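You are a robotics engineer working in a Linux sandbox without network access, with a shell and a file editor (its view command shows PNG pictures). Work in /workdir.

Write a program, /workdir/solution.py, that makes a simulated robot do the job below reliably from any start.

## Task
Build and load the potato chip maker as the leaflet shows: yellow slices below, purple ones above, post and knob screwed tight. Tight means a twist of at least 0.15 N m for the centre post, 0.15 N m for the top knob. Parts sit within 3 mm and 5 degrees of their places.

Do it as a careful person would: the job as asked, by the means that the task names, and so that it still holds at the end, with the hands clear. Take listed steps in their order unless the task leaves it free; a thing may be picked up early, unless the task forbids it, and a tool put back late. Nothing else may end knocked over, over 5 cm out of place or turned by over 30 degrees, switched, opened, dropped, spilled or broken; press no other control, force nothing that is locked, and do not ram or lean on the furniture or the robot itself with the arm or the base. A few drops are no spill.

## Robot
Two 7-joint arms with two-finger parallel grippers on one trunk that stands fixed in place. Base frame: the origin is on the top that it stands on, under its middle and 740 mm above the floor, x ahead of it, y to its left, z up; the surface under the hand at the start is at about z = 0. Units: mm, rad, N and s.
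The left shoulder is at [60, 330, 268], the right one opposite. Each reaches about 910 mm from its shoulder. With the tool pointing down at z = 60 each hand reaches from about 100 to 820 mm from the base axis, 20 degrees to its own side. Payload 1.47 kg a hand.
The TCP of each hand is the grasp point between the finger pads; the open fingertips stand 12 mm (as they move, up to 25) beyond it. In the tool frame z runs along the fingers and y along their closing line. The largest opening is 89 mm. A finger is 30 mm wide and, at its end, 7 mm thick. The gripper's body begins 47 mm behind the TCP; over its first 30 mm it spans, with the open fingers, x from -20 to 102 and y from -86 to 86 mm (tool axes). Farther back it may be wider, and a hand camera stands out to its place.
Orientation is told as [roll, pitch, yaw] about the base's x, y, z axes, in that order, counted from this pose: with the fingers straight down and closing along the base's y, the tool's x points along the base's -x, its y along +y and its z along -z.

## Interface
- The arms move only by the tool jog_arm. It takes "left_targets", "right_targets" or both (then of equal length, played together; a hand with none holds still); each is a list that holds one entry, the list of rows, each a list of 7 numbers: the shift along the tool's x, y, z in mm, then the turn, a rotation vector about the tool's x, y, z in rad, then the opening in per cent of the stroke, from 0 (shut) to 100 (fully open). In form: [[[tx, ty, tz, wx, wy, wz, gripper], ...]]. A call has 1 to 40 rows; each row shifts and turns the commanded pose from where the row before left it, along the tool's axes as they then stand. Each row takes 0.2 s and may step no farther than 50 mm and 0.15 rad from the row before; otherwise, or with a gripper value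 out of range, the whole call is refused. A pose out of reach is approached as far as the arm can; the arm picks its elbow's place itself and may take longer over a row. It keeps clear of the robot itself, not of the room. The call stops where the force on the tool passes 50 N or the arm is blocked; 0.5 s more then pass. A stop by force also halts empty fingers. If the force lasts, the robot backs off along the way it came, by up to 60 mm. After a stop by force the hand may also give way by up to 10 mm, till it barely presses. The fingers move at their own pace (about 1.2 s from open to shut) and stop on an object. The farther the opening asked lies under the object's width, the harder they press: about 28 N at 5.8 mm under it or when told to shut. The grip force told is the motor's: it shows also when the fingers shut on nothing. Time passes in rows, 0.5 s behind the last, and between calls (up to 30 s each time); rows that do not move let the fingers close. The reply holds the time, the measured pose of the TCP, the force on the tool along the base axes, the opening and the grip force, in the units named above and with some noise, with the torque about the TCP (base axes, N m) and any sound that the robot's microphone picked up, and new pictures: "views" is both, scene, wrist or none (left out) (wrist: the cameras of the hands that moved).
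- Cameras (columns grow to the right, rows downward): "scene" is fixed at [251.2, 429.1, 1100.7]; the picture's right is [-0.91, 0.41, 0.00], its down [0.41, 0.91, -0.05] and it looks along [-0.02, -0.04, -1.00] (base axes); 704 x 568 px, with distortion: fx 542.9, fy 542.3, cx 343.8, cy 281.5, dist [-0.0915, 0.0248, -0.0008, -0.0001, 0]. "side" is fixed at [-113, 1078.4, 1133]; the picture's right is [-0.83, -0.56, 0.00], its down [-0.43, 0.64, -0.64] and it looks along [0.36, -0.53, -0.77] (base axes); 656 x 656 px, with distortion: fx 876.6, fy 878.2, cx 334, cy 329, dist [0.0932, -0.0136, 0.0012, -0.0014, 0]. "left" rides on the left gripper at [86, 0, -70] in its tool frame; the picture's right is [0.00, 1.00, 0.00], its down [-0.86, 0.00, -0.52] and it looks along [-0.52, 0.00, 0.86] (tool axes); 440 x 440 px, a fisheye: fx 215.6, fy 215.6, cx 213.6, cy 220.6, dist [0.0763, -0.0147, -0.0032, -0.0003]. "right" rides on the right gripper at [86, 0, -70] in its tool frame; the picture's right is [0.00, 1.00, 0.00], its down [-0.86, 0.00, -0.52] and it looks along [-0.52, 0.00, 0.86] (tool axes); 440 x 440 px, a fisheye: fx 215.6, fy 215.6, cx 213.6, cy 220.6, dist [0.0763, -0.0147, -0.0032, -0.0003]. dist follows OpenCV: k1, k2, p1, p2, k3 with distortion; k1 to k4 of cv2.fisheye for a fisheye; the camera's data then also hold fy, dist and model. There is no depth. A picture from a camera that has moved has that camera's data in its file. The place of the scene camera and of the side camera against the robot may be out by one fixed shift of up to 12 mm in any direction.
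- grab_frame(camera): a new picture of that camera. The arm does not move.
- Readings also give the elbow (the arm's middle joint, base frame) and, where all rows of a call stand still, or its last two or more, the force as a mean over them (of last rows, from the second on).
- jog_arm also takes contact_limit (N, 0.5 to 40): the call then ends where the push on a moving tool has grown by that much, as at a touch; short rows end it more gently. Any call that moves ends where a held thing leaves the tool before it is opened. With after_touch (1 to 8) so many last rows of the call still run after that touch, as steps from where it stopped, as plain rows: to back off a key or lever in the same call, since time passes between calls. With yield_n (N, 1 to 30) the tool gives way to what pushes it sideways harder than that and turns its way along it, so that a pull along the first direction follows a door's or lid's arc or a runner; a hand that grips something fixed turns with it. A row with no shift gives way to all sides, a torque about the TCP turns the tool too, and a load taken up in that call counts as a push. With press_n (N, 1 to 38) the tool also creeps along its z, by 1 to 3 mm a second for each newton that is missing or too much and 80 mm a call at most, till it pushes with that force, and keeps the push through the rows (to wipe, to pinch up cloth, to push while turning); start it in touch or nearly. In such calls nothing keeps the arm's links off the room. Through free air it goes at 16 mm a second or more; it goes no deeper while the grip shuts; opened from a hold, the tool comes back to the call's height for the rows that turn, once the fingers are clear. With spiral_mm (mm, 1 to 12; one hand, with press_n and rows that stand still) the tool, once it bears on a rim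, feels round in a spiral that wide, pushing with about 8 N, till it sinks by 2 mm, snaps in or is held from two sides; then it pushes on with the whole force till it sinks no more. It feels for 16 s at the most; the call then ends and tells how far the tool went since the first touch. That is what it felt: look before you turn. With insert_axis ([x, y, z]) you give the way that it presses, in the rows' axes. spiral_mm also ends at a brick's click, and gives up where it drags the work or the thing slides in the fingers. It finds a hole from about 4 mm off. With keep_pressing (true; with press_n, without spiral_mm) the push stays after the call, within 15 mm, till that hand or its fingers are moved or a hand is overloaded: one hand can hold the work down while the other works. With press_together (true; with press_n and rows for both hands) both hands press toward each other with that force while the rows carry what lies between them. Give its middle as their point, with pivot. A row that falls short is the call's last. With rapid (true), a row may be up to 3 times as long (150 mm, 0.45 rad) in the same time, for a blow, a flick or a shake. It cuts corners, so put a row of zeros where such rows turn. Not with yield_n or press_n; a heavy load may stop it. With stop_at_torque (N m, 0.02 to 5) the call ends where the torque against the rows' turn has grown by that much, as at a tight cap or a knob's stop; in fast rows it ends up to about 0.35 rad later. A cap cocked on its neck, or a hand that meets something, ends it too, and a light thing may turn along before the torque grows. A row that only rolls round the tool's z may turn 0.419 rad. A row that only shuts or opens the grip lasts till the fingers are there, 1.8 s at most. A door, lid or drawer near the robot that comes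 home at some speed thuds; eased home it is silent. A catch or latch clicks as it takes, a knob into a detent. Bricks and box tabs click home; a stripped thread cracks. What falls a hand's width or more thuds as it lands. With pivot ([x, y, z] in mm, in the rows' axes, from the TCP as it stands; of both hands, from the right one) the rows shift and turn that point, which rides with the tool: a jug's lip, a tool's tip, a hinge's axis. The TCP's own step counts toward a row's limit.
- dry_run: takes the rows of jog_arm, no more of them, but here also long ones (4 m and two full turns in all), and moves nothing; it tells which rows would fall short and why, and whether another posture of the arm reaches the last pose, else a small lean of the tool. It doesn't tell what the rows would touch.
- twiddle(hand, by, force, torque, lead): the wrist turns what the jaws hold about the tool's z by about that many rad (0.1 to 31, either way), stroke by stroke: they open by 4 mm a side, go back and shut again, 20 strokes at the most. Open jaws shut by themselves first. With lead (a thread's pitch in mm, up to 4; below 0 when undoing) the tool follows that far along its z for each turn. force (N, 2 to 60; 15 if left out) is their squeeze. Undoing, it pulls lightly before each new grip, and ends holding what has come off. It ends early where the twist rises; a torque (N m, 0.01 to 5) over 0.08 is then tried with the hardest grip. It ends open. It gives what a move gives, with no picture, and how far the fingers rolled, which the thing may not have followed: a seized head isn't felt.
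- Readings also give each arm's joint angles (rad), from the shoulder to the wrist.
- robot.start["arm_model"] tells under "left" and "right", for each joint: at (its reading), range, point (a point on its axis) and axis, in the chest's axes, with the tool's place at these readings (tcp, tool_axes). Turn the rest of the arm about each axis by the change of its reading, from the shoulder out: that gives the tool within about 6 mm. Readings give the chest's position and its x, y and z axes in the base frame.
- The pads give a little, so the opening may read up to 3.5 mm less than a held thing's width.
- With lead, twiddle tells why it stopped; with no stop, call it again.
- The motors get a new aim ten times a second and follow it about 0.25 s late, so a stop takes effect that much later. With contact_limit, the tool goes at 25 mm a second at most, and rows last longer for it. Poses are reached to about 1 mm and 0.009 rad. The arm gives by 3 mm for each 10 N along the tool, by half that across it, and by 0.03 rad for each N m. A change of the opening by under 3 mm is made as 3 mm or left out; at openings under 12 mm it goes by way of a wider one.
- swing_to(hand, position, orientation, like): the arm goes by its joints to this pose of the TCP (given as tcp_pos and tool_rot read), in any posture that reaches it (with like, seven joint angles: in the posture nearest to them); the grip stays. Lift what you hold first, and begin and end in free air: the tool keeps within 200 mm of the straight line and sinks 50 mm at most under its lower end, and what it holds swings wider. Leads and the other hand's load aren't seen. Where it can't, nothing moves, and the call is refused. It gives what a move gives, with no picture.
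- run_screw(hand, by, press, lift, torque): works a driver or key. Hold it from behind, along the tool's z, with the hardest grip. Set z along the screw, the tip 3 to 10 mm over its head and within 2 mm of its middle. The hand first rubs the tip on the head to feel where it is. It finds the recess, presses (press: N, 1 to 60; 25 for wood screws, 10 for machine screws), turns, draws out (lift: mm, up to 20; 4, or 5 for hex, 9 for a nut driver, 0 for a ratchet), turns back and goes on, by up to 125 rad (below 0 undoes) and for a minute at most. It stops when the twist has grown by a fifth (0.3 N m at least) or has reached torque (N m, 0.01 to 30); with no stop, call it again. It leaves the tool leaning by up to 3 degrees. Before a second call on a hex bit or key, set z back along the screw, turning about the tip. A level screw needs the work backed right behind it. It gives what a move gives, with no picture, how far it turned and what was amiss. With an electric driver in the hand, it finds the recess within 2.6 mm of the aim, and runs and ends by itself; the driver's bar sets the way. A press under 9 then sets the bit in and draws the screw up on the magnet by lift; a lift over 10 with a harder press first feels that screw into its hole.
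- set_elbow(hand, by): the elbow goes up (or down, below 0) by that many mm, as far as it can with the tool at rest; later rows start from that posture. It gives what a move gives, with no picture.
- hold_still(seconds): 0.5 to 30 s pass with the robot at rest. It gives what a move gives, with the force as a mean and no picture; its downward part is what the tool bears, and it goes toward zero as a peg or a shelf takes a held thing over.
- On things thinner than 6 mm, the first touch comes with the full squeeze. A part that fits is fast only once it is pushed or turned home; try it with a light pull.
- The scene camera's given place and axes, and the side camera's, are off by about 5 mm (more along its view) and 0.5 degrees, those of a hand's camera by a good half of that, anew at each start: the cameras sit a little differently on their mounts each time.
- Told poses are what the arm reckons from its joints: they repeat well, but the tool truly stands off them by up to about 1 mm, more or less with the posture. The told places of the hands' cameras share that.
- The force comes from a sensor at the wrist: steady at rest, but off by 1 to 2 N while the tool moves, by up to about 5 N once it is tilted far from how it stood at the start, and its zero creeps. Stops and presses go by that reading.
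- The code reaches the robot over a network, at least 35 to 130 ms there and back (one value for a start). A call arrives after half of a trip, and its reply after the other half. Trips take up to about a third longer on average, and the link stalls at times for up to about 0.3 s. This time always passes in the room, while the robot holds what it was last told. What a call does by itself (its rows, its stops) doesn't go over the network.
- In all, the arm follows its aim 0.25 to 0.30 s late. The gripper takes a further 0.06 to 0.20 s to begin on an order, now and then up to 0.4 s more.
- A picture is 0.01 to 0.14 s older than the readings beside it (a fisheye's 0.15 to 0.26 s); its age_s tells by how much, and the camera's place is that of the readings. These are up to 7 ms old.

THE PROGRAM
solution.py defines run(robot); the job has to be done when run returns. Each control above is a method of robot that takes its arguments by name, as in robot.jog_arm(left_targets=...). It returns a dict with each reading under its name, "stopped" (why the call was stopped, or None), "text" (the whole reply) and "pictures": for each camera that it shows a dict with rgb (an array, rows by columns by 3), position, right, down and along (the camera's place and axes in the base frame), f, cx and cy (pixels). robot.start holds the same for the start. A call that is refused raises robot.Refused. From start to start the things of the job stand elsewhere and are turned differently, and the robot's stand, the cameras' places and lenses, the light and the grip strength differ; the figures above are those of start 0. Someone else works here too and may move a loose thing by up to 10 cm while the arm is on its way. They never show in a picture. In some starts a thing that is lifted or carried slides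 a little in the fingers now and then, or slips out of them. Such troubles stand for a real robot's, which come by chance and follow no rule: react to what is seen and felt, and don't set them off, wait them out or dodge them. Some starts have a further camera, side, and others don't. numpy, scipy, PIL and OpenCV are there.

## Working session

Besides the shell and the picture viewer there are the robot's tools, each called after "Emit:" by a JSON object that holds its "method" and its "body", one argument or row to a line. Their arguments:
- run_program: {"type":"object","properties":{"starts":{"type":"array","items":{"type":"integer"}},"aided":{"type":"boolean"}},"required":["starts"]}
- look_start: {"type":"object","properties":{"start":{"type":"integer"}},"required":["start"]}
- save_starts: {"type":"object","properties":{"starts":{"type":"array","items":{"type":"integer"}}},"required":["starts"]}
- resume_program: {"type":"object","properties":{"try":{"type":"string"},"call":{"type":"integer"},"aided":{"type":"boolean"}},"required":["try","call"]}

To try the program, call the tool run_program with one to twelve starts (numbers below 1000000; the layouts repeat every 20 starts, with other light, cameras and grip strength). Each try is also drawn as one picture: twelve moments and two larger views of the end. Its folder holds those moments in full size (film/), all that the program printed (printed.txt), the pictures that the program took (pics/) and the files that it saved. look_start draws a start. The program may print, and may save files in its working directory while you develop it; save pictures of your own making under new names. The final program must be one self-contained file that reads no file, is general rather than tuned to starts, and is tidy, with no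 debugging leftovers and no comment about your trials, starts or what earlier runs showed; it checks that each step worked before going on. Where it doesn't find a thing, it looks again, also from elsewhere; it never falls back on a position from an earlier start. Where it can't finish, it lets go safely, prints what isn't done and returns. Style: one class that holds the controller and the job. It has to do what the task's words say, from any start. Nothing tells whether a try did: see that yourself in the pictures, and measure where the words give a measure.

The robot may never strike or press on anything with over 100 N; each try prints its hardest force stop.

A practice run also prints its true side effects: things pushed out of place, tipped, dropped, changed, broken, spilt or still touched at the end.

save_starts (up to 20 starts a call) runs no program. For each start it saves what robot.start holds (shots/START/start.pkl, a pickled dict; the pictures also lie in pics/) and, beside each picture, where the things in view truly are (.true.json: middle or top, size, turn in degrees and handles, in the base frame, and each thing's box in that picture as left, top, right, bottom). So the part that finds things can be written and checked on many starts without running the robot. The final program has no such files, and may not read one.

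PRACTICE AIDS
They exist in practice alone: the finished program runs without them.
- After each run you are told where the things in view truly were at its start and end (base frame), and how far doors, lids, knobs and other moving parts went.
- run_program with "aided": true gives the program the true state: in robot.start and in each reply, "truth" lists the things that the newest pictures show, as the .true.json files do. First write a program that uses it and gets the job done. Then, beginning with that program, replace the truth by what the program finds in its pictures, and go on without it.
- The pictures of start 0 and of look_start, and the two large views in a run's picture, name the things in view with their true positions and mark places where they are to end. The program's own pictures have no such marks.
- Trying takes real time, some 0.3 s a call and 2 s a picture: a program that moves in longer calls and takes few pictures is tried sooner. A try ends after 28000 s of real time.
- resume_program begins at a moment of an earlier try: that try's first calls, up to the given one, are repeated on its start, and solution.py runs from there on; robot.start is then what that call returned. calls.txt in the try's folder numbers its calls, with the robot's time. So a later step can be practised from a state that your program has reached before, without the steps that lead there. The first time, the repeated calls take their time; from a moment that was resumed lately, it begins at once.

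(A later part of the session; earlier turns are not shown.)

```bash
cd /workdir && cp dev/final_v6.py solution.py; n=$(ls runs | tail -1 | cut -c1-3); for r in runs/${n}_*; do echo $r; cat $r/printed.txt; done; grep "roll=" runs/${n}_start922/log.txt | sed 's/, /,/g' | cut -c1-150 | head -70
```

```text
runs/110_start919
Setback: the yellow slice slipped out of the fingers.
Setback: the yellow slice slipped out of the fingers.
The post is tight at 0.38 N m.
post yellow [8, 8, 8, 8, 8, 7] purple [] [('dish', 322, 249, 21, 168), ('ring', 323, 248, 19, -46)]
The knob is tight at 0.31 N m.
knob yellow [8, 8, 8, 8, 8, 8] purple [] [('dish', 322, 248, 21, 168), ('ring', 323, 248, 95, -44), ('ring', 323, 248, 19, -46), ('knob', 322, 248, 118, 72)]
Setback: the purple slice slipped out of the fingers.
end yellow [8, 8, 8, 8, 8] purple [8, 8, 7, 8, 8, 8] [('dish', 322, 248, 21, 168), ('ring', 323, 248, 95, -44), ('ring', 323, 248, 19, -46), ('knob', 322, 248, 118, 72)]
runs/110_start920
The post is tight at 0.39 N m.
post yellow [8, 8, 8, 8, 8, 8] purple [] [('dish', 322, 311, 21, 58), ('ring', 323, 311, 19, -33), ('knob', 223, 76, 18, 91)]
Setback: the fingers missed the ring.
The knob is tight at 0.32 N m.
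knob yellow [8, 8, 8, 8, 8] purple [] [('dish', 322, 312, 21, 59), ('ring', 323, 312, 19, -32), ('ring', 322, 312, 95, -31), ('knob', 322, 312, 118, 137)]
Setback: the purple slice slipped out of the fingers.
end yellow [8, 8, 8, 8, 8] purple [8, 37, 8, 8, 7, 8] [('dish', 322, 312, 21, 59), ('ring', 323, 312, 19, -32), ('ring', 322, 312, 95, -31), ('knob', 322, 312, 118, 137)]
runs/110_start921
The post is tight at 0.50 N m.
post yellow [8, 8, 8, 8, 8, 8] purple [] [('dish', 345, 354, 21, 86), ('ring', 345, 353, 19, -25), ('knob', 219, -3, 18, 96)]
The knob is tight at 0.34 N m.
knob yellow [8, 8, 8, 8, 8] purple [] [('dish', 345, 354, 21, 86), ('ring', 345, 353, 19, -25), ('ring', 344, 353, 95, -22), ('knob', 345, 354, 118, 142)]
Setback: the purple slice slipped out of the fingers.
end yellow [8, 8, 8, 8] purple [7, 8, 7, 8, 8, 113] [('dish', 345, 354, 21, 86), ('ring', 345, 353, 19, -25), ('ring', 344, 353, 95, -22), ('knob', 345, 354, 118, 142)]
runs/110_start922
Setback: the yellow slice slipped out of the fingers.
The post is tight at 0.33 N m.
post yellow [23, 23, 8, 8, 8, 8] purple [] [('dish', 326, -32, 21, -166), ('ring', 326, -31, 19, 36)]
Setback: the fingers missed the knob.
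The knob is tight at 0.33 N m.
knob yellow [23, 23, 8, 8, 8, 8] purple [] [('dish', 326, -32, 21, -166), ('ring', 326, -31, 19, 36), ('ring', 326, -32, 95, -24), ('knob', 326, -32, 118, -177)]
Setback: the purple slice slipped out of the fingers.
end yellow [8, 8, 8, 8] purple [37, 23, 8, 8, 8, 8] [('dish', 326, -32, 21, -166), ('ring', 326, -31, 19, 36), ('ring', 326, -32, 95, -24), ('knob', 326, -32, 118, -177)]
runs/110_start923
The post is tight at 0.30 N m.
post yellow [8, 8, 8, 8, 8, 9] purple [] [('dish', 284, 331, 21, -132), ('ring', 284, 332, 19, -29)]
The knob is tight at 0.30 N m.
knob yellow [8, 8, 8, 11, 9, 8] purple [] [('dish', 284, 332, 21, -132), ('ring', 284, 332, 95, -86), ('ring', 284, 333, 19, -29), ('knob', 284, 332, 118, 110)]
Setback: the purple slice slipped out of the fingers.
end yellow [8, 8, 8, 11, 9, 8] purple [8, 8, 8, 8, 8, 8] [('dish', 284, 332, 21, -132), ('ring', 284, 332, 95, -86), ('ring', 284, 333, 19, -29), ('knob', 284, 332, 118, 110)]
runs/110_start926
The post is tight at 0.36 N m.
post yellow [8, 7, 8, 8, 8, 8] purple [] [('dish', 288, -121, 21, 166), ('ring', 288, -121, 19, 27)]
The knob is tight at 0.31 N m.
knob yellow [8, 7, 8, 8, 8, 8] purple [] [('dish', 287, -121, 21, 166), ('ring', 288, -121, 19, 27), ('ring', 287, -121, 95, -32), ('knob', 287, -121, 118, 153)]
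end yellow [7] purple [6, 6, 7, 6, 6, 8] [('dish', 287, -121, 21, 166), ('ring', 288, -121, 19, 27), ('ring', 287, -121, 95, -32), ('knob', 287, -121, 118, 153)]
runs/110_start927
The post is tight at 0.35 N m.
post yellow [9, 8, 8, 8, 8, 8] purple [] [('dish', 338, -75, 21, -14), ('ring', 337, -74, 19, 36)]
Setback: the knob was moved.
The knob is tight at 0.29 N m.
knob yellow [8, 8, 8, 8, 8, 8] purple [] [('dish', 338, -75, 21, -14), ('ring', 337, -74, 19, 36), ('ring', 338, -74, 95, -23), ('knob', 338, -75, 118, 142)]
end yellow [8, 8, 8, 8, 8] purple [37, 23, 6, 8, 8, 8] [('dish', 338, -75, 21, -14), ('ring', 337, -74, 19, 36), ('ring', 338, -74, 95, -23), ('knob', 338, -75, 118, 142)]
runs/110_start931
Setback: the fingers met something on their way round the ring.
The post is tight at 0.28 N m.
post yellow [37, 23, 8, 8, 8, 8] purple [] [('dish', 340, 138, 21, 78), ('ring', 341, 138, 19, -5)]
The knob is tight at 0.29 N m.
knob yellow [37, 8, 8, 8, 8] purple [] [('dish', 340, 139, 21, 78), ('ring', 341, 139, 19, -5), ('ring', 341, 139, 95, -65), ('knob', 340, 139, 118, 139)]
end yellow [8, 8, 8] purple [21, 8, 8, 8, 8, 8] [('dish', 340, 139, 21, 78), ('ring', 341, 139, 19, -5), ('ring', 341, 139, 95, -64), ('knob', 340, 139, 118, 139)]
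[247] left n=11 roll=-1.57 tcp=[325.8,-33.0,97.8] F=[-0.5,-0.3,0.0] M=[0.05,-0.08,-0.01]
[251] left n=24 roll=3.14 tcp=[325.8,-32.7,94.1] F=[-1.2,1.6,10.6] M=[0.16,0.08,0.03]
[253] left n=9 roll=-3.14 tcp=[325.0,-31.1,96.4] F=[-0.4,-0.2,0.1] M=[0.03,-0.07,0.0]
[256] left n=24 roll=3.14 tcp=[326.2,-32.3,92.4] F=[0.7,1.9,10.0] M=[0.05,-0.04,0.02]
[258] left n=9 roll=-3.13 tcp=[323.4,-30.1,95.1] F=[-0.4,-0.2,0.0] M=[0.01,-0.07,0.01]
[262] left n=24 roll=3.14 tcp=[325.5,-32.9,90.8] F=[-0.8,0.6,6.8] M=[0.0,-0.09,0.03]
[264] left n=9 roll=-3.14 tcp=[324.3,-31.3,94.1] F=[-0.3,-0.3,0.0] M=[0.04,-0.07,-0.01]
[268] left n=24 roll=3.14 tcp=[325.5,-33.2,89.2] F=[-2.5,2.2,9.2] M=[-0.04,-0.11,0.03]
[270] left n=9 roll=-3.14 tcp=[324.5,-30.7,92.0] F=[-0.5,-0.2,-0.1] M=[0.03,-0.11,-0.01]
[274] left n=24 roll=3.14 tcp=[325.9,-32.5,87.6] F=[0.2,-0.7,8.0] M=[0.18,0.03,0.02]
[276] left n=9 roll=-3.13 tcp=[324.4,-31.0,90.5] F=[-0.5,-0.4,-0.1] M=[0.06,-0.1,0.01]
[279] left n=40 roll=1.98 tcp=[325.7,-32.7,86.8] F=[-4.2,4.4,9.0] M=[0.05,-0.04,0.03]
[281] left n=9 roll=-1.98 tcp=[325.0,-32.8,90.5] F=[-0.9,0.0,-0.4] M=[0.0,-0.12,0.0]
[287] left n=40 roll=1.98 tcp=[325.5,-32.9,85.9] F=[0.0,0.0,0.1] M=[-0.07,-0.04,-0.05]
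[289] left n=9 roll=-1.29 tcp=[325.0,-32.7,93.7] F=[-0.4,-0.1,-0.2] M=[0.02,-0.07,0.0]
[296] left n=1 roll=0.03 tcp=[325.0,-33.2,86.4] F=[-5.5,5.8,7.7] M=[-0.03,-0.01,0.14]
[297] left n=1 roll=0.03 tcp=[324.9,-33.3,86.4] F=[-5.9,5.8,9.7] M=[0.13,0.0,0.33]
[396] left n=11 roll=-1.57 tcp=[324.7,-32.7,143.7] F=[-1.0,0.0,-0.3] M=[0.03,-0.15,0.0]
[403] left n=24 roll=3.14 tcp=[324.8,-32.9,141.0] F=[-3.0,1.1,9.4] M=[0.03,-0.04,0.02]
[405] left n=9 roll=-3.14 tcp=[323.7,-30.6,142.9] F=[-0.7,-0.4,-0.1] M=[0.06,-0.13,0.01]
[408] left n=24 roll=3.14 tcp=[325.0,-32.9,139.2] F=[-2.2,-0.3,10.0] M=[0.01,-0.05,0.02]
[410] left n=9 roll=-3.14 tcp=[323.8,-30.9,141.2] F=[-0.5,-0.4,-0.2] M=[0.06,-0.09,-0.01]
[413] left n=24 roll=3.14 tcp=[325.0,-32.6,138.6] F=[-2.2,-1.1,8.5] M=[0.06,-0.1,0.03]
[415] left n=9 roll=-3.14 tcp=[323.8,-30.4,140.3] F=[-0.4,-0.5,-0.3] M=[0.06,-0.08,-0.01]
[421] left n=24 roll=3.14 tcp=[325.8,-32.2,137.2] F=[0.1,0.6,9.1] M=[0.1,-0.13,0.03]
[423] left n=9 roll=-3.14 tcp=[322.8,-30.5,139.4] F=[-0.5,-0.3,0.0] M=[0.03,-0.11,-0.01]
[429] left n=24 roll=3.14 tcp=[325.3,-32.5,137.2] F=[-1.7,2.2,10.5] M=[0.07,-0.13,0.02]
[431] left n=9 roll=-3.14 tcp=[323.2,-31.4,139.3] F=[-0.4,-0.6,-0.2] M=[0.08,-0.08,0.0]
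[437] left n=24 roll=3.14 tcp=[325.4,-32.4,136.5] F=[-0.3,0.0,8.9] M=[0.09,-0.13,0.01]
[439] left n=9 roll=-3.14 tcp=[323.5,-30.2,138.6] F=[-0.7,-0.6,-0.3] M=[0.08,-0.13,0.0]
[442] left n=24 roll=3.14 tcp=[325.2,-32.6,136.1] F=[-0.6,0.1,9.4] M=[0.18,0.0,0.02]
[444] left n=9 roll=-3.14 tcp=[323.8,-31.0,138.0] F=[-0.3,-0.8,-0.2] M=[0.1,-0.09,0.01]
[449] left n=24 roll=3.14 tcp=[325.1,-32.4,134.7] F=[0.7,-1.5,7.1] M=[0.13,0.0,0.01]
[451] left n=9 roll=-3.14 tcp=[321.9,-28.5,134.3] F=[-0.5,-0.8,-0.5] M=[0.12,-0.09,-0.01]
[457] left n=24 roll=3.14 tcp=[325.4,-32.6,135.1] F=[-1.4,-0.3,8.3] M=[0.0,-0.15,0.01]
[459] left n=9 roll=-3.14 tcp=[324.3,-31.0,138.1] F=[-0.5,-0.4,-0.1] M=[0.05,-0.09,-0.01]
[464] left n=24 roll=3.14 tcp=[324.9,-32.8,134.8] F=[-0.3,-0.4,7.9] M=[0.04,-0.14,0.01]
[466] left n=9 roll=-3.14 tcp=[323.7,-30.6,137.7] F=[-0.6,-0.6,-0.2] M=[0.08,-0.11,0.0]
[472] left n=24 roll=3.14 tcp=[325.0,-32.9,132.9] F=[-3.9,0.4,10.2] M=[0.07,-0.09,0.02]
[474] left n=9 roll=-3.15 tcp=[323.9,-30.7,135.2] F=[-0.6,-0.6,-0.4] M=[0.08,-0.12,-0.01]
[477] left n=40 roll=1.98 tcp=[325.4,-33.3,133.5] F=[-2.2,2.6,9.8] M=[0.17,-0.01,0.01]
[479] left n=9 roll=-1.98 tcp=[325.5,-32.8,136.4] F=[-0.8,-0.5,-0.2] M=[0.06,-0.14,-0.01]
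[485] left n=40 roll=1.98 tcp=[326.5,-34.7,131.3] F=[-0.2,-0.4,-0.2] M=[0.06,-0.08,-0.11]
[487] left n=9 roll=-1.70 tcp=[326.2,-34.7,139.1] F=[-0.6,-0.3,-0.3] M=[0.03,-0.09,-0.01]
[493] left n=1 roll=0.07 tcp=[325.1,-33.1,133.1] F=[-5.6,4.5,8.8] M=[0.12,-0.03,0.23]
[494] left n=1 roll=0.07 tcp=[324.7,-33.3,132.4] F=[-5.5,3.6,7.2] M=[0.17,-0.08,0.19]
[495] left n=1 roll=0.07 tcp=[324.9,-33.1,131.9] F=[-6.3,3.7,8.4] M=[0.13,-0.07,0.16]
[496] left n=1 roll=0.07 tcp=[324.6,-33.1,131.2] F=[-6.6,4.2,8.9] M=[0.17,-0.02,0.1]
[497] left n=1 roll=0.07 tcp=[325.1,-32.8,131.2] F=[-4.6,4.4,7.2] M=[0.13,-0.05,0.13]
[498] left n=1 roll=0.07 tcp=[324.6,-33.0,131.0] F=[-6.4,5.7,9.9] M=[0.16,-0.07,0.15]
[499] left n=1 roll=0.07 tcp=[325.2,-33.0,130.4] F=[-4.3,4.1,6.5] M=[0.14,-0.07,0.23]
[501] left n=9 roll=-0.50 tcp=[326.2,-33.6,135.2] F=[-0.8,-0.6,-0.3] M=[0.08,-0.14,-0.02]
[505] left n=1 roll=0.07 tcp=[325.1,-33.0,132.7] F=[-5.1,3.2,8.8] M=[0.12,-0.02,0.32]
```

```bash
cd /workdir; grep -v "roll=-" runs/110_start923/log.txt | sed -n '/STEP.*centre post/,/STEP.*purple/p' | sed 's/, /,/g' | cut -c1-190 | head -90; cat runs/110_start923/calls.txt | awk 'NR%40==0' | head -20
```

```text
40 60.8 s jog_arm
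80 115.8 s jog_arm
120 167.8 s jog_arm
160 218.4 s swing_to
200 275.1 s jog_arm
240 358.1 s jog_arm
280 413.7 s jog_arm
320 466.9 s jog_arm
360 539.7 s jog_arm
400 618.5 s jog_arm
440 684.1 s jog_arm
480 742.2 s jog_arm
520 799.0 s jog_arm
560 854.1 s jog_arm
```

```bash
cd /workdir; ls; ls dev | head -100; cmp solution.py dev/final_v6.py && echo same; wc -l solution.py dev/p*.py; cat dev/mk.sh; cat dev/final.py
```

```text
__pycache__
dev
pics
runs
shots
solution.py
start0
v
_bare.py
_curve.py
_e.py
_h.py
_h2.py
_h3.py
_h4.py
_h5.py
_h6.py
_k.py
_k2.py
_m.py
_r22.py
_r714.py
_r816.py
_res.py
_rigid.py
_skew.py
_tilt.py
ba.pkl
ba.py
base.py
cam.py
drag.py
e1.py
e2.py
e3.py
e4.py
e70.py
e71.py
e72.py
e73.py
ed1.py
ed2.py
ed3.py
ed4.py
ed5.py
ed6.py
ed7.py
ed8.py
ed9.py
ends.py
ends_v6.png
ev.sh
final.py
final_v1.py
final_v2.py
final_v3.py
final_v4.py
final_v5.py
final_v6.py
fing.py
h_drop.py
h_end.py
h_pinch.py
h_rim.py
h_tip.py
inh.py
lat.py
lib.py
m900.py
m910.py
mk.sh
p1_head.py
p2_v1.bak
p2_v2.bak
p2_v4.bak
p2_v7.bak
p2_v8.bak
p2_vis.py
p3_job.py
p3_lineup.bak
p3_v1.bak
p3_v10.bak
p3_v2.bak
p3_v3.bak
p3_v4.bak
p3_v5.bak
p3_v6.bak
p3_v7.bak
p3_v8.bak
p3_v9.bak
p4_dev.py
probe.py
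probe2.py
probe3.py
probe4.py
probe5.py
res.py
s507.png
sheet.py
sl.py
stray.py
strokes.py
sw.py
t1.py
t10.py
t11.py
t12.py
t13.py
same
  1698 solution.py
   163 dev/p1_head.py
   525 dev/p2_vis.py
  1042 dev/p3_job.py
    37 dev/p4_dev.py
     9 dev/probe.py
     9 dev/probe2.py
    13 dev/probe3.py
    15 dev/probe4.py
    17 dev/probe5.py
  3528 total
#!/bin/sh
cd /workdir/dev; cat p1_head.py p2_vis.py p3_job.py p4_dev.py $1 > ../solution.py; python3 -m py_compile ../solution.py
# builds the final solution.py: no log lines, no wrapper
import re,py_compile
t=''.join(open('/workdir/dev/'+f).read() for f in ('p1_head.py','p2_vis.py','p3_job.py'))
t=t.replace('    def log(self, *words):\n        pass\n\n','')
t=''.join(l for l in t.splitlines(True) if not l.strip().startswith('self.log('))
t=re.sub(r'\n+(# -{60,} \w)',r'\n\n\n\1',t)
assert 'self.log' not in t and max(map(len,t.splitlines()))<=120
open('/workdir/solution.py','w').write(t); py_compile.compile('/workdir/solution.py',doraise=True); print(len(t.splitlines()),'lines')
```

```bash
cd /workdir; cat dev/p3_job.py
```

```text
# ---------------------------------------------------------------- the job

RING_Z = (DISH_FLOOR, DISH_FLOOR + HUB_H + POST_H)
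SEAT_Z = {"post": RING_Z[0] + HUB_H, "knob": RING_Z[1] + HUB_H}
PITCH = {"post": 3.0, "knob": 1.25}
THREAD = {"post": 9.0, "knob": 7.5}
TIGHT, SEATED, FIRM = 0.15, 0.22, 0.28  # twists: the least to last, the peak that tells the seat, and the aim
KNOB_AIM = 0.6    # how far the knob is aimed beyond the upper ring's middle, as the camera sees it
KNOB_DRAG = 0.09  # how far the knob takes the upper ring along as it is tightened

TRAVEL_Z = 200.0
MEETING = np.array([380.0, 180.0, 310.0])
HOME = {"left": (np.array([270.0, 330.0, 250.0]), tool_axes(-np.pi / 2)),
        "right": (np.array([440.0, -330.0, 270.0]), tool_axes(np.pi / 2))}
TUCKED = {hand: (np.array([270.0, SHOULDER[hand][1], 280.0]), HOME[hand][1]) for hand in HANDS}
LOOKOUTS = np.arange(-480.0, 481, 160)  # along the worktop, from the dish
ALL_ROUND = np.arange(12) * SIXTH / 2
NUDGES = [np.zeros(3), *(1.3 * heading(np.array([0, 3, 1, 4, 2, 5]) * SIXTH)), *(2.5 * heading(ALL_ROUND[1::2]))]

# How things are held from above. The fingertips go beyond the height "at" of the thing,
# where there is room for that; leans (degrees) are tried where an upright tool cannot reach.
Grip = namedtuple("Grip", "width opening at beyond room hover turns leans")
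LEANS = (0, -7, 7, -14, 14, -20, 20)
SLICE_GRIP = Grip(SLICE_T, 18.0, 0.0, -4.0, 7.0, 45.0, (0, np.pi), (0, -10, 10, -20, 20, 30, 40))
GRIPS = {"ring": Grip(2 * HUB_R, 34.5, 13.0, 5.0, 7.5, 50.0, ALL_ROUND[1::2], LEANS),
         "post": Grip(2 * POST_R, 46.0, 45.0, 12.0, 12.0, 80.0, ALL_ROUND, LEANS),
         "knob": Grip(2 * KNOB_R, 44.0, 15.0, 11.0, 11.0, 50.0, ALL_ROUND, LEANS),
         "yellow": SLICE_GRIP, "purple": SLICE_GRIP}


def grasps(kind, pose, leans=None):
    """The tool poses in which the fingers hold a thing by its top."""
    grip, found = GRIPS[kind], []
    for lean in np.radians(leans or grip.leans):
        beyond = min(grip.beyond, (grip.room - FINGER_HALF * abs(np.sin(lean))) / np.cos(lean))
        for turn in grip.turns:
            axes = tool_axes(turn, lean)
            found.append(compose(pose, (grip.at * UP + (beyond - tip_length(grip.width)) * axes[:, 2], axes)))
    return found


def fallen_grasps(kind, pose):
    """Ways to pick up a fallen thing: its pose with z to its free side, the tool's pose, the width gripped."""
    def posed(across, free):
        return pose[0], np.array([across, np.cross(free, across), free]).T

    found, leans = [], (0, -0.25, 0.25)
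    if kind not in COLOURS:
        width, top = GRIPS[kind].width, pose[1][:, 2]
        if top[2] < -0.8:
            thing, tools = pose, [(pose[0], tool_axes(yaw, lean)) for yaw in ALL_ROUND for lean in leans]
        else:
            across, ends = unit(np.cross(UP, top)), {"post": (12, POST_H - 2), "knob": (-5, KNOB_H + 5)}[kind]
            thing = posed(np.cross(across, top), top)
            tools = [(apply(pose, end * UP), closing_along(side * turned(roll * top) @ across, lean))
                     for end, side, roll, lean in itertools.product(ends, (1, -1), leans, leans)]
        return [(thing, backed(tool, tip_length(width) - 4), width) for tool in tools]
    normal = pose[1][:, 1]
    if abs(normal[2]) < 0.6:
        level = unit(np.cross(normal, UP))
        thing = posed(level, np.cross(level, normal))
        found += [(thing, tool, SLICE_T) for tool in grasps(kind, thing)]
    elif abs(normal[2]) > 0.94:  # it lies flat, where only level fingertips catch its rim
        normal, leans = UP, (0,)
    for yaw in bearing(normal) + np.arange(24) * SIXTH / 4:
        across = unit(np.cross(normal, np.cross(heading(yaw), normal)) + 1e-6 * UP)
        for axes in (closing_along(across, lean) for lean in leans if abs(across[2]) < 0.2):
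            free = np.cross(across, normal)
            thing = posed(across, free * np.copysign(1, free @ axes @ [-0.2, 0, 1]))
            tools = [compose((pose[0], axes), upright([x, 0, -tip_length(2 * SLICE_R)])) for x in (0, -5, 5, -9, 9)]
            found += [(thing, tool, 2 * SLICE_R) for tool in tools]
    return found


def blocks_top(kind, hold):
    """Whether fingers or camera leave the other hand no room at the top of a part with this pose on the tool."""
    sideways = kind in THREAD and hold[1][2, 2] > -0.6
    return sideways and apply(invert(hold), [PADS, CAMERA])[:, 2].max() > 22


def in_the_way(tool, opening, points):
    """How many of some points the gripper would meet on its way to a pose."""
    x, y, z = apply(invert(tool), points).T
    behind, aside = tip_length(opening) - z, np.abs(y) - opening / 2
    thickness = np.interp(behind, [12, 14, 34, 60], [8, 16, 20, 62])
    fingers = (np.abs(x) < FINGER_HALF + 1) & (behind > 0) & (aside > -3) & (aside < thickness)
    return np.count_nonzero(fingers | (z < -45) & (np.abs(x - 41) < 66) & (np.abs(y) < 90))


class ChipMaker:
    """The controller of both arms, and the job. A step that does not work raises RuntimeError."""

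    def __init__(self, robot):
        self.robot = robot
        self.state = robot.start
        self.opening = {hand: STROKE for hand in HANDS}
        self.mount = {}                 # each hand camera's pose on its tool
        self.barred = {hand: [] for hand in HANDS}  # the postures that a swing did not get to
        self.parked = set()
        self.held = None
        self.known = {}                 # the poses of the things that were seen
        self.lost = {}                  # where things went missing
        self.clearings = []             # the free places, where parts have been taken away
        self.spent = []                 # the grasps that have not got hold of a fallen thing
        self.stock = {}                 # the colours in the rack's slots
        self.rings = []                 # how the rings on the dish are turned
        self.filled = [set(), set()]    # the filled slots of the lower and the upper ring
        self.gaps = {}                  # how far the post and the knob have still to go on their threads
        self.failures = Counter()       # those of the present step, by the number of slices in place

    @property
    def tries(self):
        """How often the present step has failed at the point where it now is."""
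        return self.failures[sum(map(len, self.filled))]

    def log(self, *words):
        pass

    # ------------------------------------------------------------ moving

    def tool(self, hand):
        turn = Rotation.from_euler("xyz", self.state[hand + "_tool_rot"]).as_matrix()
        return np.array(self.state[hand + "_tcp_pos"], float), turn @ DOWN

    def width(self, hand):
        return float(self.state[hand + "_width"])

    def twist(self, hand):
        return float(self.state[hand + "_moment"][2])

    def jog(self, hand, steps, views="none", **options):
        """Plays rows of six numbers; tells why they were stopped, if they were."""
        rows = [[*map(float, step), min(100.0, 100 * float(self.opening[hand]) / STROKE)] for step in steps]
        for first in range(0, len(rows), 40):
            self.state = self.robot.jog_arm(**{hand + "_targets": [rows[first:first + 40]]}, views=views, **options)
            if self.state["stopped"]:
                break
        self.check_hold()
        return self.state["stopped"]

    def steps(self, hand, pose, stride):
        """The rows that lead straight to a pose."""
        position, axes = self.tool(hand)
        shift, turn = pose[0] - position, turn_between(axes, pose[1])
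        count = int(max(np.linalg.norm(shift) / stride, np.linalg.norm(turn) / 0.145)) + 1
        return [[*shift @ axes @ turned(turn * k / count) / count, *turn / count] for k in range(count)]

    def move(self, hand, pose, stride=45.0):
        """Moves straight through free air."""
        if stopped := self.jog(hand, self.steps(hand, pose, stride)):
            raise RuntimeError(stopped)
        if np.linalg.norm(self.tool(hand)[0] - pose[0]) > 12:
            self.log("short", self.tool(hand)[0], pose[0], self.state[hand + "_joint angles"])
            raise RuntimeError(f"the {hand} arm fell short")

    def settle(self, hand, pose):
        """Goes to a pose, and again while the pads stand off it, above all sideways."""
        for _ in range(4):
            here = self.tool(hand)
            miss = (apply(here, PADS) - apply(pose, PADS)) @ pose[1] / [0.5, 0.4, 1.0]
            if np.linalg.norm(miss) < 1 and np.linalg.norm(turn_between(here[1], pose[1])) < 0.012:
                return
            self.move(hand, pose, 20.0)

    def feel(self, hand, pose, force, stride=4.0):
        """Goes gently to a pose; tells how far above it the tool came to rest."""
        self.jog(hand, self.steps(hand, pose, stride), contact_limit=force)
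        return float(self.tool(hand)[0][2] - pose[0][2])

    def lower(self, hand, pose, force, stride):
        """Like feel, but goes on straight down as long as a touch proves to be a mere graze."""
        left = self.feel(hand, pose, force, stride)
        sunk = np.inf
        while left > 2 and sunk > 1:
            sunk = left - self.feel(hand, (at_height(self.tool(hand)[0], pose[0][2]), pose[1]), force, 1.0)
            self.log("lower", left, sunk, (self.tool(hand)[0] - pose[0]) @ pose[1])
            left -= sunk
        return left

    def rise(self, hand, by):
        self.move(hand, raised(self.tool(hand), by), 15.0)

    def set_fingers(self, hand, opening):
        self.opening[hand] = opening
        self.jog(hand, np.zeros((2, 6)))

    def postures(self, hand, poses):
        return joint_angles(self.robot.start["arm_model"][hand], np.array(self.state["chest position"], float), poses)

    def swing(self, hand, goal):
        """Goes by the joints, so that the arm arrives with its elbow up."""
        start, pose = self.tool(hand), righted(goal)
        if righted(start) is not start:
            self.move(hand, righted(start))
        posture = self.postures(hand, [pose])[0]
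        if np.isnan(posture).any():
            raise RuntimeError(f"the {hand} arm cannot reach")
        try:
            self.state = self.robot.swing_to(hand=hand, position=pose[0].tolist(), like=posture.tolist(),
                                             orientation=Rotation.from_matrix(pose[1] @ DOWN).as_euler("xyz").tolist())
            trouble = self.state["stopped"]
        except self.robot.Refused as refusal:
            trouble = str(refusal)
        self.check_hold()
        if trouble:
            self.barred[hand].append(posture)
            raise RuntimeError(trouble)
        if pose is not goal:
            self.move(hand, goal)

    def travel(self, hand, goal):
        """Lifts, swings across above everything on the worktop, and lowers."""
        start = self.tool(hand)
        if flat(goal[0] - start[0]) > 15 or np.linalg.norm(turn_between(start[1], goal[1])) > 0.2:
            if start[0][2] < TRAVEL_Z - 5:
                self.move(hand, (at_height(start[0], TRAVEL_Z), start[1]))
            self.swing(hand, (at_height(goal[0], max(goal[0][2], TRAVEL_Z)), goal[1]))
        if np.linalg.norm(goal[0] - self.tool(hand)[0]) > 3:
            self.move(hand, goal)

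    def park(self, hand):
        """Draws an arm back from under the shelf, and lifts it out of the other one's way."""
        if hand not in self.parked:
            self.travel(hand, HOME[hand])
            self.swing(hand, TUCKED[hand])
            self.parked.add(hand)
            self.swing(hand, raised(TUCKED[hand], 250))

    def unpark(self, hand):
        if hand in self.parked:
            self.swing(hand, TUCKED[hand])
            self.swing(hand, HOME[hand])
            self.parked.discard(hand)

    def go(self, hand, goal):
        """Takes a hand to a pose, with the other arm out of the way."""
        self.park(OTHER[hand])
        self.unpark(hand)
        self.travel(hand, goal)

    def elbow_room(self, hand, postures):
        """How far the elbow stays from the wall, which is beside the right shoulder if the work is far to the left."""
        if hand == "left":
            return np.full(len(postures), np.inf)
        wall = 150 + (max(240 - self.known["dish"][0][1], 0) if "dish" in self.known else 0)
        turn, behind = postures[:, 0], -298 * np.sin(postures[:, 1] + 0.18)
        return wall - 45 - 85 * np.cos(turn) - behind * np.sin(turn)

    def strain(self, hand, poses):
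        """How awkward each tool pose is for an arm; infinite where it is out of reach or has no room."""
        def clearance(points, arm):
            return np.array([min(map(flat, apply(pose, points) - SHOULDER[arm])) for pose in poses])

        above = [(at_height(position, max(position[2], TRAVEL_Z)), axes) for position, axes in poses]
        low, high = np.split(self.postures(hand, [*poses, *above]), 2)
        lean = np.array([slant(-axes[:, 2]) for _, axes in poses])
        own, other, room = clearance(PALM, hand), clearance([PADS, CAMERA], OTHER[hand]), self.elbow_room(hand, high)
        excess = [5 * (low[:, 3] - 3.0), 2 * (1.3 - high[:, 3]), (85 - own) / 5, (280 - other) / 50, (30 - room) / 10]
        excess += [12 * (np.abs(high - posture).max(1) < 0.3) for posture in self.barred[hand]]
        limits = [other > 150, room > 10, low[:, 3] < 3.11, high[:, 3] > 0.8, low[:, 5] > 0.2, np.abs(low[:, 6]) < 2.85]
        return np.where(np.all(limits, 0), 6 * lean + 0.2 * low[:, 6] ** 2 + np.maximum(excess, 0).sum(0), np.inf)

    def easiest(self, poses, hands=HANDS, extra=lambda hand: 0):
        """The hand, and the number of the tool pose, with the least strain and extra cost."""
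        costs = np.array([self.strain(hand, poses) + extra(hand) if poses else np.inf for hand in hands])
        if not np.isfinite(costs.min()):
            raise RuntimeError("the place is out of reach")
        which, index = np.unravel_index(np.argmin(costs), costs.shape)
        return hands[which], index

    # ------------------------------------------------------------ seeing

    def picture(self, hand):
        self.jog(hand, np.zeros((1, 6)), views="wrist")
        return self.state["pictures"][hand]

    def calibrate(self, hand):
        """Finds from the open fingers where the camera sits on the hand."""
        if self.tries:
            self.travel(hand, (HOME[hand][0], tool_axes(np.pi / 2 - self.tries * np.pi / 5)))
        picture = self.picture(hand)
        told = told_pose(picture)
        fingers = fit_fingers(make_view(picture, told), self.tool(hand))
        self.log("calibrate", hand, fingers.match)
        if fingers.match < max(0.85 - 0.1 * self.tries, 0.3):
            raise RuntimeError(f"the {hand} camera does not show its fingers well")
        self.mount[hand] = compose(invert(fingers.pose), told)

    def look(self, hand):
        picture, tool = self.picture(hand), self.tool(hand)
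        view = make_view(picture, compose(tool, self.mount[hand]))
< truncated lines 294-757 >
...self.set_aside(self.held.hand)
            raise RuntimeError(f"the {kind} had to be laid aside for a better grip")
        else:
            self.hand_over()
            if kind in THREAD and not self.reaches_thread(self.held.hand, kind):
                self.set_aside(OTHER[self.held.hand])
                raise RuntimeError(f"the {kind} had to be set down for the other hand")

    # ------------------------------------------------------------ assembling

    def hover(self, height, yaws):
        """Brings the held part above a height on the dish's axis and looks at both; gives the yaw that it took."""
        hand = self.held.hand
        tools = [self.carrying(self.on_axis(height + 23, yaw)) for yaw in yaws]
        index = self.easiest(tools, (hand,))[1]
        self.go(hand, tools[index])
        view = self.look(hand)
        self.inspect_hold(view)
        if self.held.kind == "knob":
            self.see_ring(view)
        elif not self.confirm([view], "dish"):
            raise RuntimeError("the dish was moved")
        return yaws[index]

    def touch_tip(self, tip, yaws):
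        """Feels for a stud's tip with the held part's foot, beside its bore; gives the tool's height there."""
        held, yaw = self.held, self.hover(tip, yaws)
        beside = compose(self.carrying(self.on_axis(tip, yaw)), upright([0, 8, 0]))
        self.move(held.hand, raised(beside, 20))
        slid = self.lower(held.hand, raised(beside, -8), 4, 1.5) - 8
        height = self.tool(held.hand)[0][2]
        self.log("tip", held.kind, slid, self.state[held.hand + "_contact_force"])
        self.rise(held.hand, 15)
        if slid < -6:
            raise RuntimeError(f"the stud is not felt under the {held.kind}")
        if abs(slid) > 2.5:
            held.pose = compose(invert(beside), raised(compose(beside, held.pose), -slid))
        return height

    def slip_on(self, tier, yaws, depth):
        """Lowers the held part over a tier's stud, and lets go once it is felt to have sunk by about that depth."""
        hand, tip = self.held.hand, RING_Z[tier] + STUD_H
        height = self.touch_tip(tip, yaws) - depth
        for nudge in NUDGES:
            yaw = self.hover(tip, yaws)
            position, axes = self.carrying(compose(self.on_axis(tip, yaw), upright(nudge)))
            seat = at_height(position - KNOB_AIM * (self.held.kind == "knob") * axes[:, 0], height), axes
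            self.settle(hand, raised(seat, depth + 3))
            left = self.lower(hand, raised(seat, -3), 4, max(depth / 12, 1)) - 3
            self.log("slip on", self.held.kind, left, (self.tool(hand)[0] - seat[0]) @ seat[1], self.state[hand + "_contact_force"])
            if left < min(depth / 4, 2.5):
                self.let_go()
                return yaw
            self.rise(hand, max(depth - left, 0) + 10)
        raise RuntimeError(f"the {self.held.kind} does not go onto its stud")

    def put_ring(self, tier):
        """Puts a ring on its stud; the upper one with its slots above those of the lower one."""
        if len(self.rings) == tier:
            yaw = self.rings[0] + KNOB_DRAG if tier else bearing(self.on_axis(0)[0] - SHOULDER["left"]) + SIXTH / 2
            self.fetch("ring", self.on_axis(RING_Z[tier], yaw))
            self.rings.append(self.slip_on(tier, yaw + np.arange(6) * SIXTH, STUD_H))
        self.survey_ring(tier)
        if tier and abs(self.skew() - KNOB_DRAG) > 0.035 and self.tries < 4:
            self.known["ring"] = self.on_axis(RING_Z[1], self.rings.pop())
            raise RuntimeError("the upper ring has turned on its stud")

    def slot_grasps(self, tier, k):
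        return grasps(COLOURS[tier], self.slot(tier, k), SLICE_GRIP.leans[:5])

    def reach_slot(self, hand, tier, k):
        """Goes above a ring's slot and looks; gives the view and the grasp of a slice in that slot."""
        index = self.easiest(self.slot_grasps(tier, k), (hand,))[1]
        self.go(hand, raised(self.slot_grasps(tier, k)[index], 50))
        view = self.look(hand)
        self.see_ring(view)
        return view, self.slot_grasps(tier, k)[index]

    def put_slice(self, tier):
        """Stands the held slice in an empty slot, on the side of its arm if that goes."""
        hand = self.held.hand
        empty = sorted(set(range(6)) - self.filled[tier], key=lambda k: flat(self.slot(tier, k)[0] - SHOULDER[hand]))
        empty = [k for k in empty if np.isfinite(self.strain(hand, self.slot_grasps(tier, k)).min())]
        if not empty:  # a slice is round, so its free side may count as the top for the other hand
            self.held.pose = compose(self.held.pose, (np.zeros(3), DOWN))
            raise RuntimeError(f"the {hand} hand does not reach an empty slot")
        k = empty[self.tries // 2 % len(empty)]
        view, grasp = self.reach_slot(hand, tier, k)
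        tool = self.tool(hand)
        middle = held_middle(view, tool, apply(tool, self.held.pose[0]), COLOURS[tier])
        seat = self.slot(tier, k)[0] - grasp[1] @ apply(invert(tool), middle), grasp[1]
        self.settle(hand, raised(seat, 17))
        left = self.lower(hand, seat, 3, 2.0)
        self.log("slice down", k, left, "slid", apply(invert(tool), middle) - self.held.pose[0], ((self.tool(hand)[0] - seat[0]) @ seat[1]).round(1), self.state[hand + "_contact_force"])
        if left > min(6 + self.tries, 10):
            raise RuntimeError("the slice did not go into its slot")
        self.let_go()
        self.filled[tier].add(k)

    def straighten(self, tier, k):
        """Pinches a slice that leans in its slot upright."""
        hand = "left"
        self.log("righting", tier, k)
        self.opening[hand] = SLICE_GRIP.opening
        grasp = raised(self.reach_slot(hand, tier, k)[1], 4)
        self.settle(hand, raised(grasp, 22))
        if self.feel(hand, grasp, 3) < 3:
            self.settle(hand, grasp)
            self.set_fingers(hand, 0.0)
            self.set_fingers(hand, SLICE_GRIP.opening)
        self.rise(hand, 50)

    def load(self, tier):
        """Sees to it that an upright slice of its colour stands in each slot of a ring."""
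        colour, leaning = COLOURS[tier], []
        if not self.held:
            leaning = self.survey_ring(tier)
        if not self.held and len(self.filled[tier]) < 6:
            self.survey_rack()
        while empty := 6 - len(self.filled[tier]):
            stocked = list(self.stock.values()).count(colour)
            if self.held:
                self.hand_over()
                self.put_slice(tier)
                if empty == 1:
                    leaning = self.survey_full(tier)
            elif stocked >= empty or stocked and self.tries in (3, 5, 7):  # the others may hem a fallen one in
                self.take_slice(colour)
            else:
                self.pick_up(colour, *self.find_stray(colour))
        for _ in range(3):
            for k in leaning:
                self.straighten(tier, k)
            leaning = leaning and self.survey_full(tier)

    def survey_full(self, tier):
        leaning = self.survey_ring(tier)
        if len(self.filled[tier]) < 6:
            raise RuntimeError(f"a {COLOURS[tier]} slice is not in its slot")
        return leaning

    def see_on_thread(self, hand, kind):
        """From above: where the foot of the post or knob is on the dish's axis."""
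        view = self.look(hand)
        if not self.confirm([view], "dish"):
            raise RuntimeError("the dish was moved")
        seen = best(fit([view], solid_outline(kind), self.on_axis(SEAT_Z[kind] + gap), [0.3, 0.3, 3, 0.005, 0.005, 0])
                    for gap in (0, THREAD[kind]))
        self.log("stands", seen.pose[0], seen.seen, seen.match)
        if seen.match < 0.5:
            if seen.match < 0.15 + 0.2 * self.tries and self.gaps[kind] == THREAD[kind]:
                del self.gaps[kind]
                self.lost[kind] = seen.pose[0]
            raise RuntimeError(f"the {kind} is not on its thread")
        return seen.pose[0]

    def straddle(self, hand, kind, yaw):
        """Puts the open fingers round the post or knob; gives its foot, seen close up from two sides."""
        def grasp(foot, turn):
            return raised(grasps(kind, upright(foot, turn))[0], 3)

        self.opening[hand] = GRIPS[kind].opening
        self.go(hand, grasp(self.on_axis(SEAT_Z[kind] + GRIPS[kind].hover + 6)[0], yaw - np.pi / 2))
        foot = at_height(self.see_on_thread(hand, kind), SEAT_Z[kind] + self.gaps[kind])
        if self.feel(hand, grasp(foot, yaw - np.pi / 2), 5) > 2.5:
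            raise RuntimeError(f"the fingers met something on their way round the {kind}")
        for turn in (yaw - np.pi / 2, yaw):
            self.move(hand, grasp(foot, turn))
            seen = fit([self.look(hand)], solid_outline(kind), upright(foot, turn), [2, 2, 2, 0, 0, 0])
            across = heading(turn + np.pi / 2)
            foot = foot + across * (across @ (seen.pose[0] - foot))
        return foot

    def run_down(self, hand, kind):
        """Turns the gripped post or knob by one stroke, slowly near its seat; tells whether it has come to that."""
        # Pressing keeps the dish from turning along; giving way keeps it from rocking, which would tip the slices.
        near = self.gaps[kind] < PITCH[kind] * 0.75
        rolls, give = ([0.055] * 36, {}) if near else ([np.pi / 20] * 20, {"yield_n": 2})
        stopped = self.jog(hand, np.outer([0] * 4 + rolls, ROLL), press_n=9, stop_at_torque=SEATED, **give)
        return "torque" in (stopped or "")

    def tighten(self, hand, kind, zero):
        """Turns the seated post or knob on in short steps until it is firm; gives the most twist that lasted."""
        twist = 0.0
        self.jog(hand, np.zeros((4, 6)), press_n=9)
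        for _ in range(7):
            self.jog(hand, [ROLL * 0.09 / PITCH[kind]], press_n=9)
            twist = max(twist, self.twist(hand) - zero)
            self.log("twist", self.twist(hand) - zero, self.state[hand + "_contact_force"], self.tool(hand)[0][2])
            if twist >= FIRM:
                break
        return twist

    def screw_on(self, kind):
        """Sets the post or knob on its thread, and turns it until it is firm or the fingers get it no tighter."""
        if kind not in self.gaps:
            self.fetch(kind, self.on_axis(SEAT_Z[kind]))
            self.slip_on(len(self.gaps), ALL_ROUND, STUD_H - HUB_H - THREAD[kind])
            self.gaps[kind] = THREAD[kind]
        hand, _ = self.easiest(grasps(kind, self.on_axis(SEAT_Z[kind]), (0,)))
        yaw = bearing(self.on_axis(0)[0] - SHOULDER[hand]) - np.pi / 2
        middle, seated, twists = self.straddle(hand, kind, yaw), False, []
        for _ in range(24):
            self.settle(hand, grasps(kind, upright(at_height(middle, SEAT_Z[kind] + self.gaps[kind]), yaw))[0])
            zero = self.twist(hand)
            self.set_fingers(hand, 0.0)
            if not self.holds(hand, GRIPS[kind].width):
                raise RuntimeError(f"the fingers missed the {kind}")
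            before = self.tool(hand)
            twists = [*twists, self.tighten(hand, kind, zero)] if seated else []
            seated = twists[-1] > TIGHT / 2 if twists else self.run_down(hand, kind)
            rolled = wrap(turn_between(before[1], self.tool(hand)[1])[2] - 2) + 2
            middle = (apply(before, PADS) + apply(self.tool(hand), PADS)) / 2
            self.gaps[kind] = max(self.gaps[kind] - PITCH[kind] * rolled / (2 * np.pi), 0.0)
            self.log("stroke", rolled, middle, self.state[hand + "_gripper_force"], zero, twists)
            self.set_fingers(hand, GRIPS[kind].opening)
            if len(twists) == 3 or max(twists, default=0) >= FIRM:
                break
            self.jog(hand, [[0, 0, -8, 0, 0, 0]] + [ROLL * -rolled / 8] * 8)
        self.rise(hand, GRIPS[kind].hover)
        self.gaps[kind] = max(self.see_on_thread(hand, kind)[2] - SEAT_Z[kind], 0.0)
        if max(twists, default=0) < TIGHT or self.gaps[kind] > 2.6:
            raise RuntimeError(f"the {kind} is not tight on its seat")
        print(f"The {kind} is tight at {max(twists):.2f} N m.")

    # ------------------------------------------------------------ the whole job

    def back_off(self):
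        """After a setback: frees the fingers that carry nothing, and draws the hands back."""
        for hand in HANDS:
            tool, carries = self.tool(hand), self.held and self.held.hand == hand
            if not carries and self.opening[hand] < self.width(hand) - 1:
                self.set_fingers(hand, self.width(hand) + 8)
            if tool[0][2] < TRAVEL_Z - 5:
                self.rise(hand, 50)
            elif not carries and slant(-tool[1][:, 2]) > 0.5 and np.linalg.norm(tool[0] - MEETING) < 80:
                self.move(hand, backed(tool, 80), 20.0)
            elif len(self.barred[hand]) > 1 and hand not in self.parked:
                self.travel(hand, HOME[hand])

    def attempt(self, step, *arguments):
        """Tries a step until it works or keeps failing without progress; tells whether it worked."""
        self.failures.clear()
        while True:
            self.log("STEP", step.__name__, *arguments)
            try:
                step(*arguments)
                return True
            except (RuntimeError, self.robot.Refused) as trouble:
                self.log("SETBACK", trouble)
                print(f"Setback: {trouble}.")
                with suppress(RuntimeError, self.robot.Refused):
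                    self.back_off()
                self.failures[sum(map(len, self.filled))] += 1
                if self.tries > 8:
                    return False

    def plan(self):
        return [("calibrating the left camera", self.calibrate, "left"),
                ("calibrating the right camera", self.calibrate, "right"),
                ("putting the lower ring on", self.put_ring, 0),
                ("loading the yellow slices", self.load, 0),
                ("screwing the centre post tight", self.screw_on, "post"),
                ("checking the yellow slices", self.load, 0),
                ("putting the upper ring on", self.put_ring, 1),
                ("screwing the top knob tight", self.screw_on, "knob"),
                ("loading the purple slices", self.load, 1)]

    def run(self):
        """Does the steps in their order; ends with empty hands clear of the work, whatever happens."""
        steps = self.plan()
        try:
            while steps and self.attempt(*steps[0][1:]):
                steps.pop(0)
        finally:
            self.attempt(self.put_back)
            for hand in HANDS:
                self.attempt(self.park, hand)
            if steps:
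                print(f"Not done: {', '.join(name for name, _, _ in steps)}.")
            elif abs(self.skew()) > np.radians(5):
                print("Not done: lining up the rings' slots, for the knob has taken the upper ring along.")


def run(robot):
    ChipMaker(robot).run()
```

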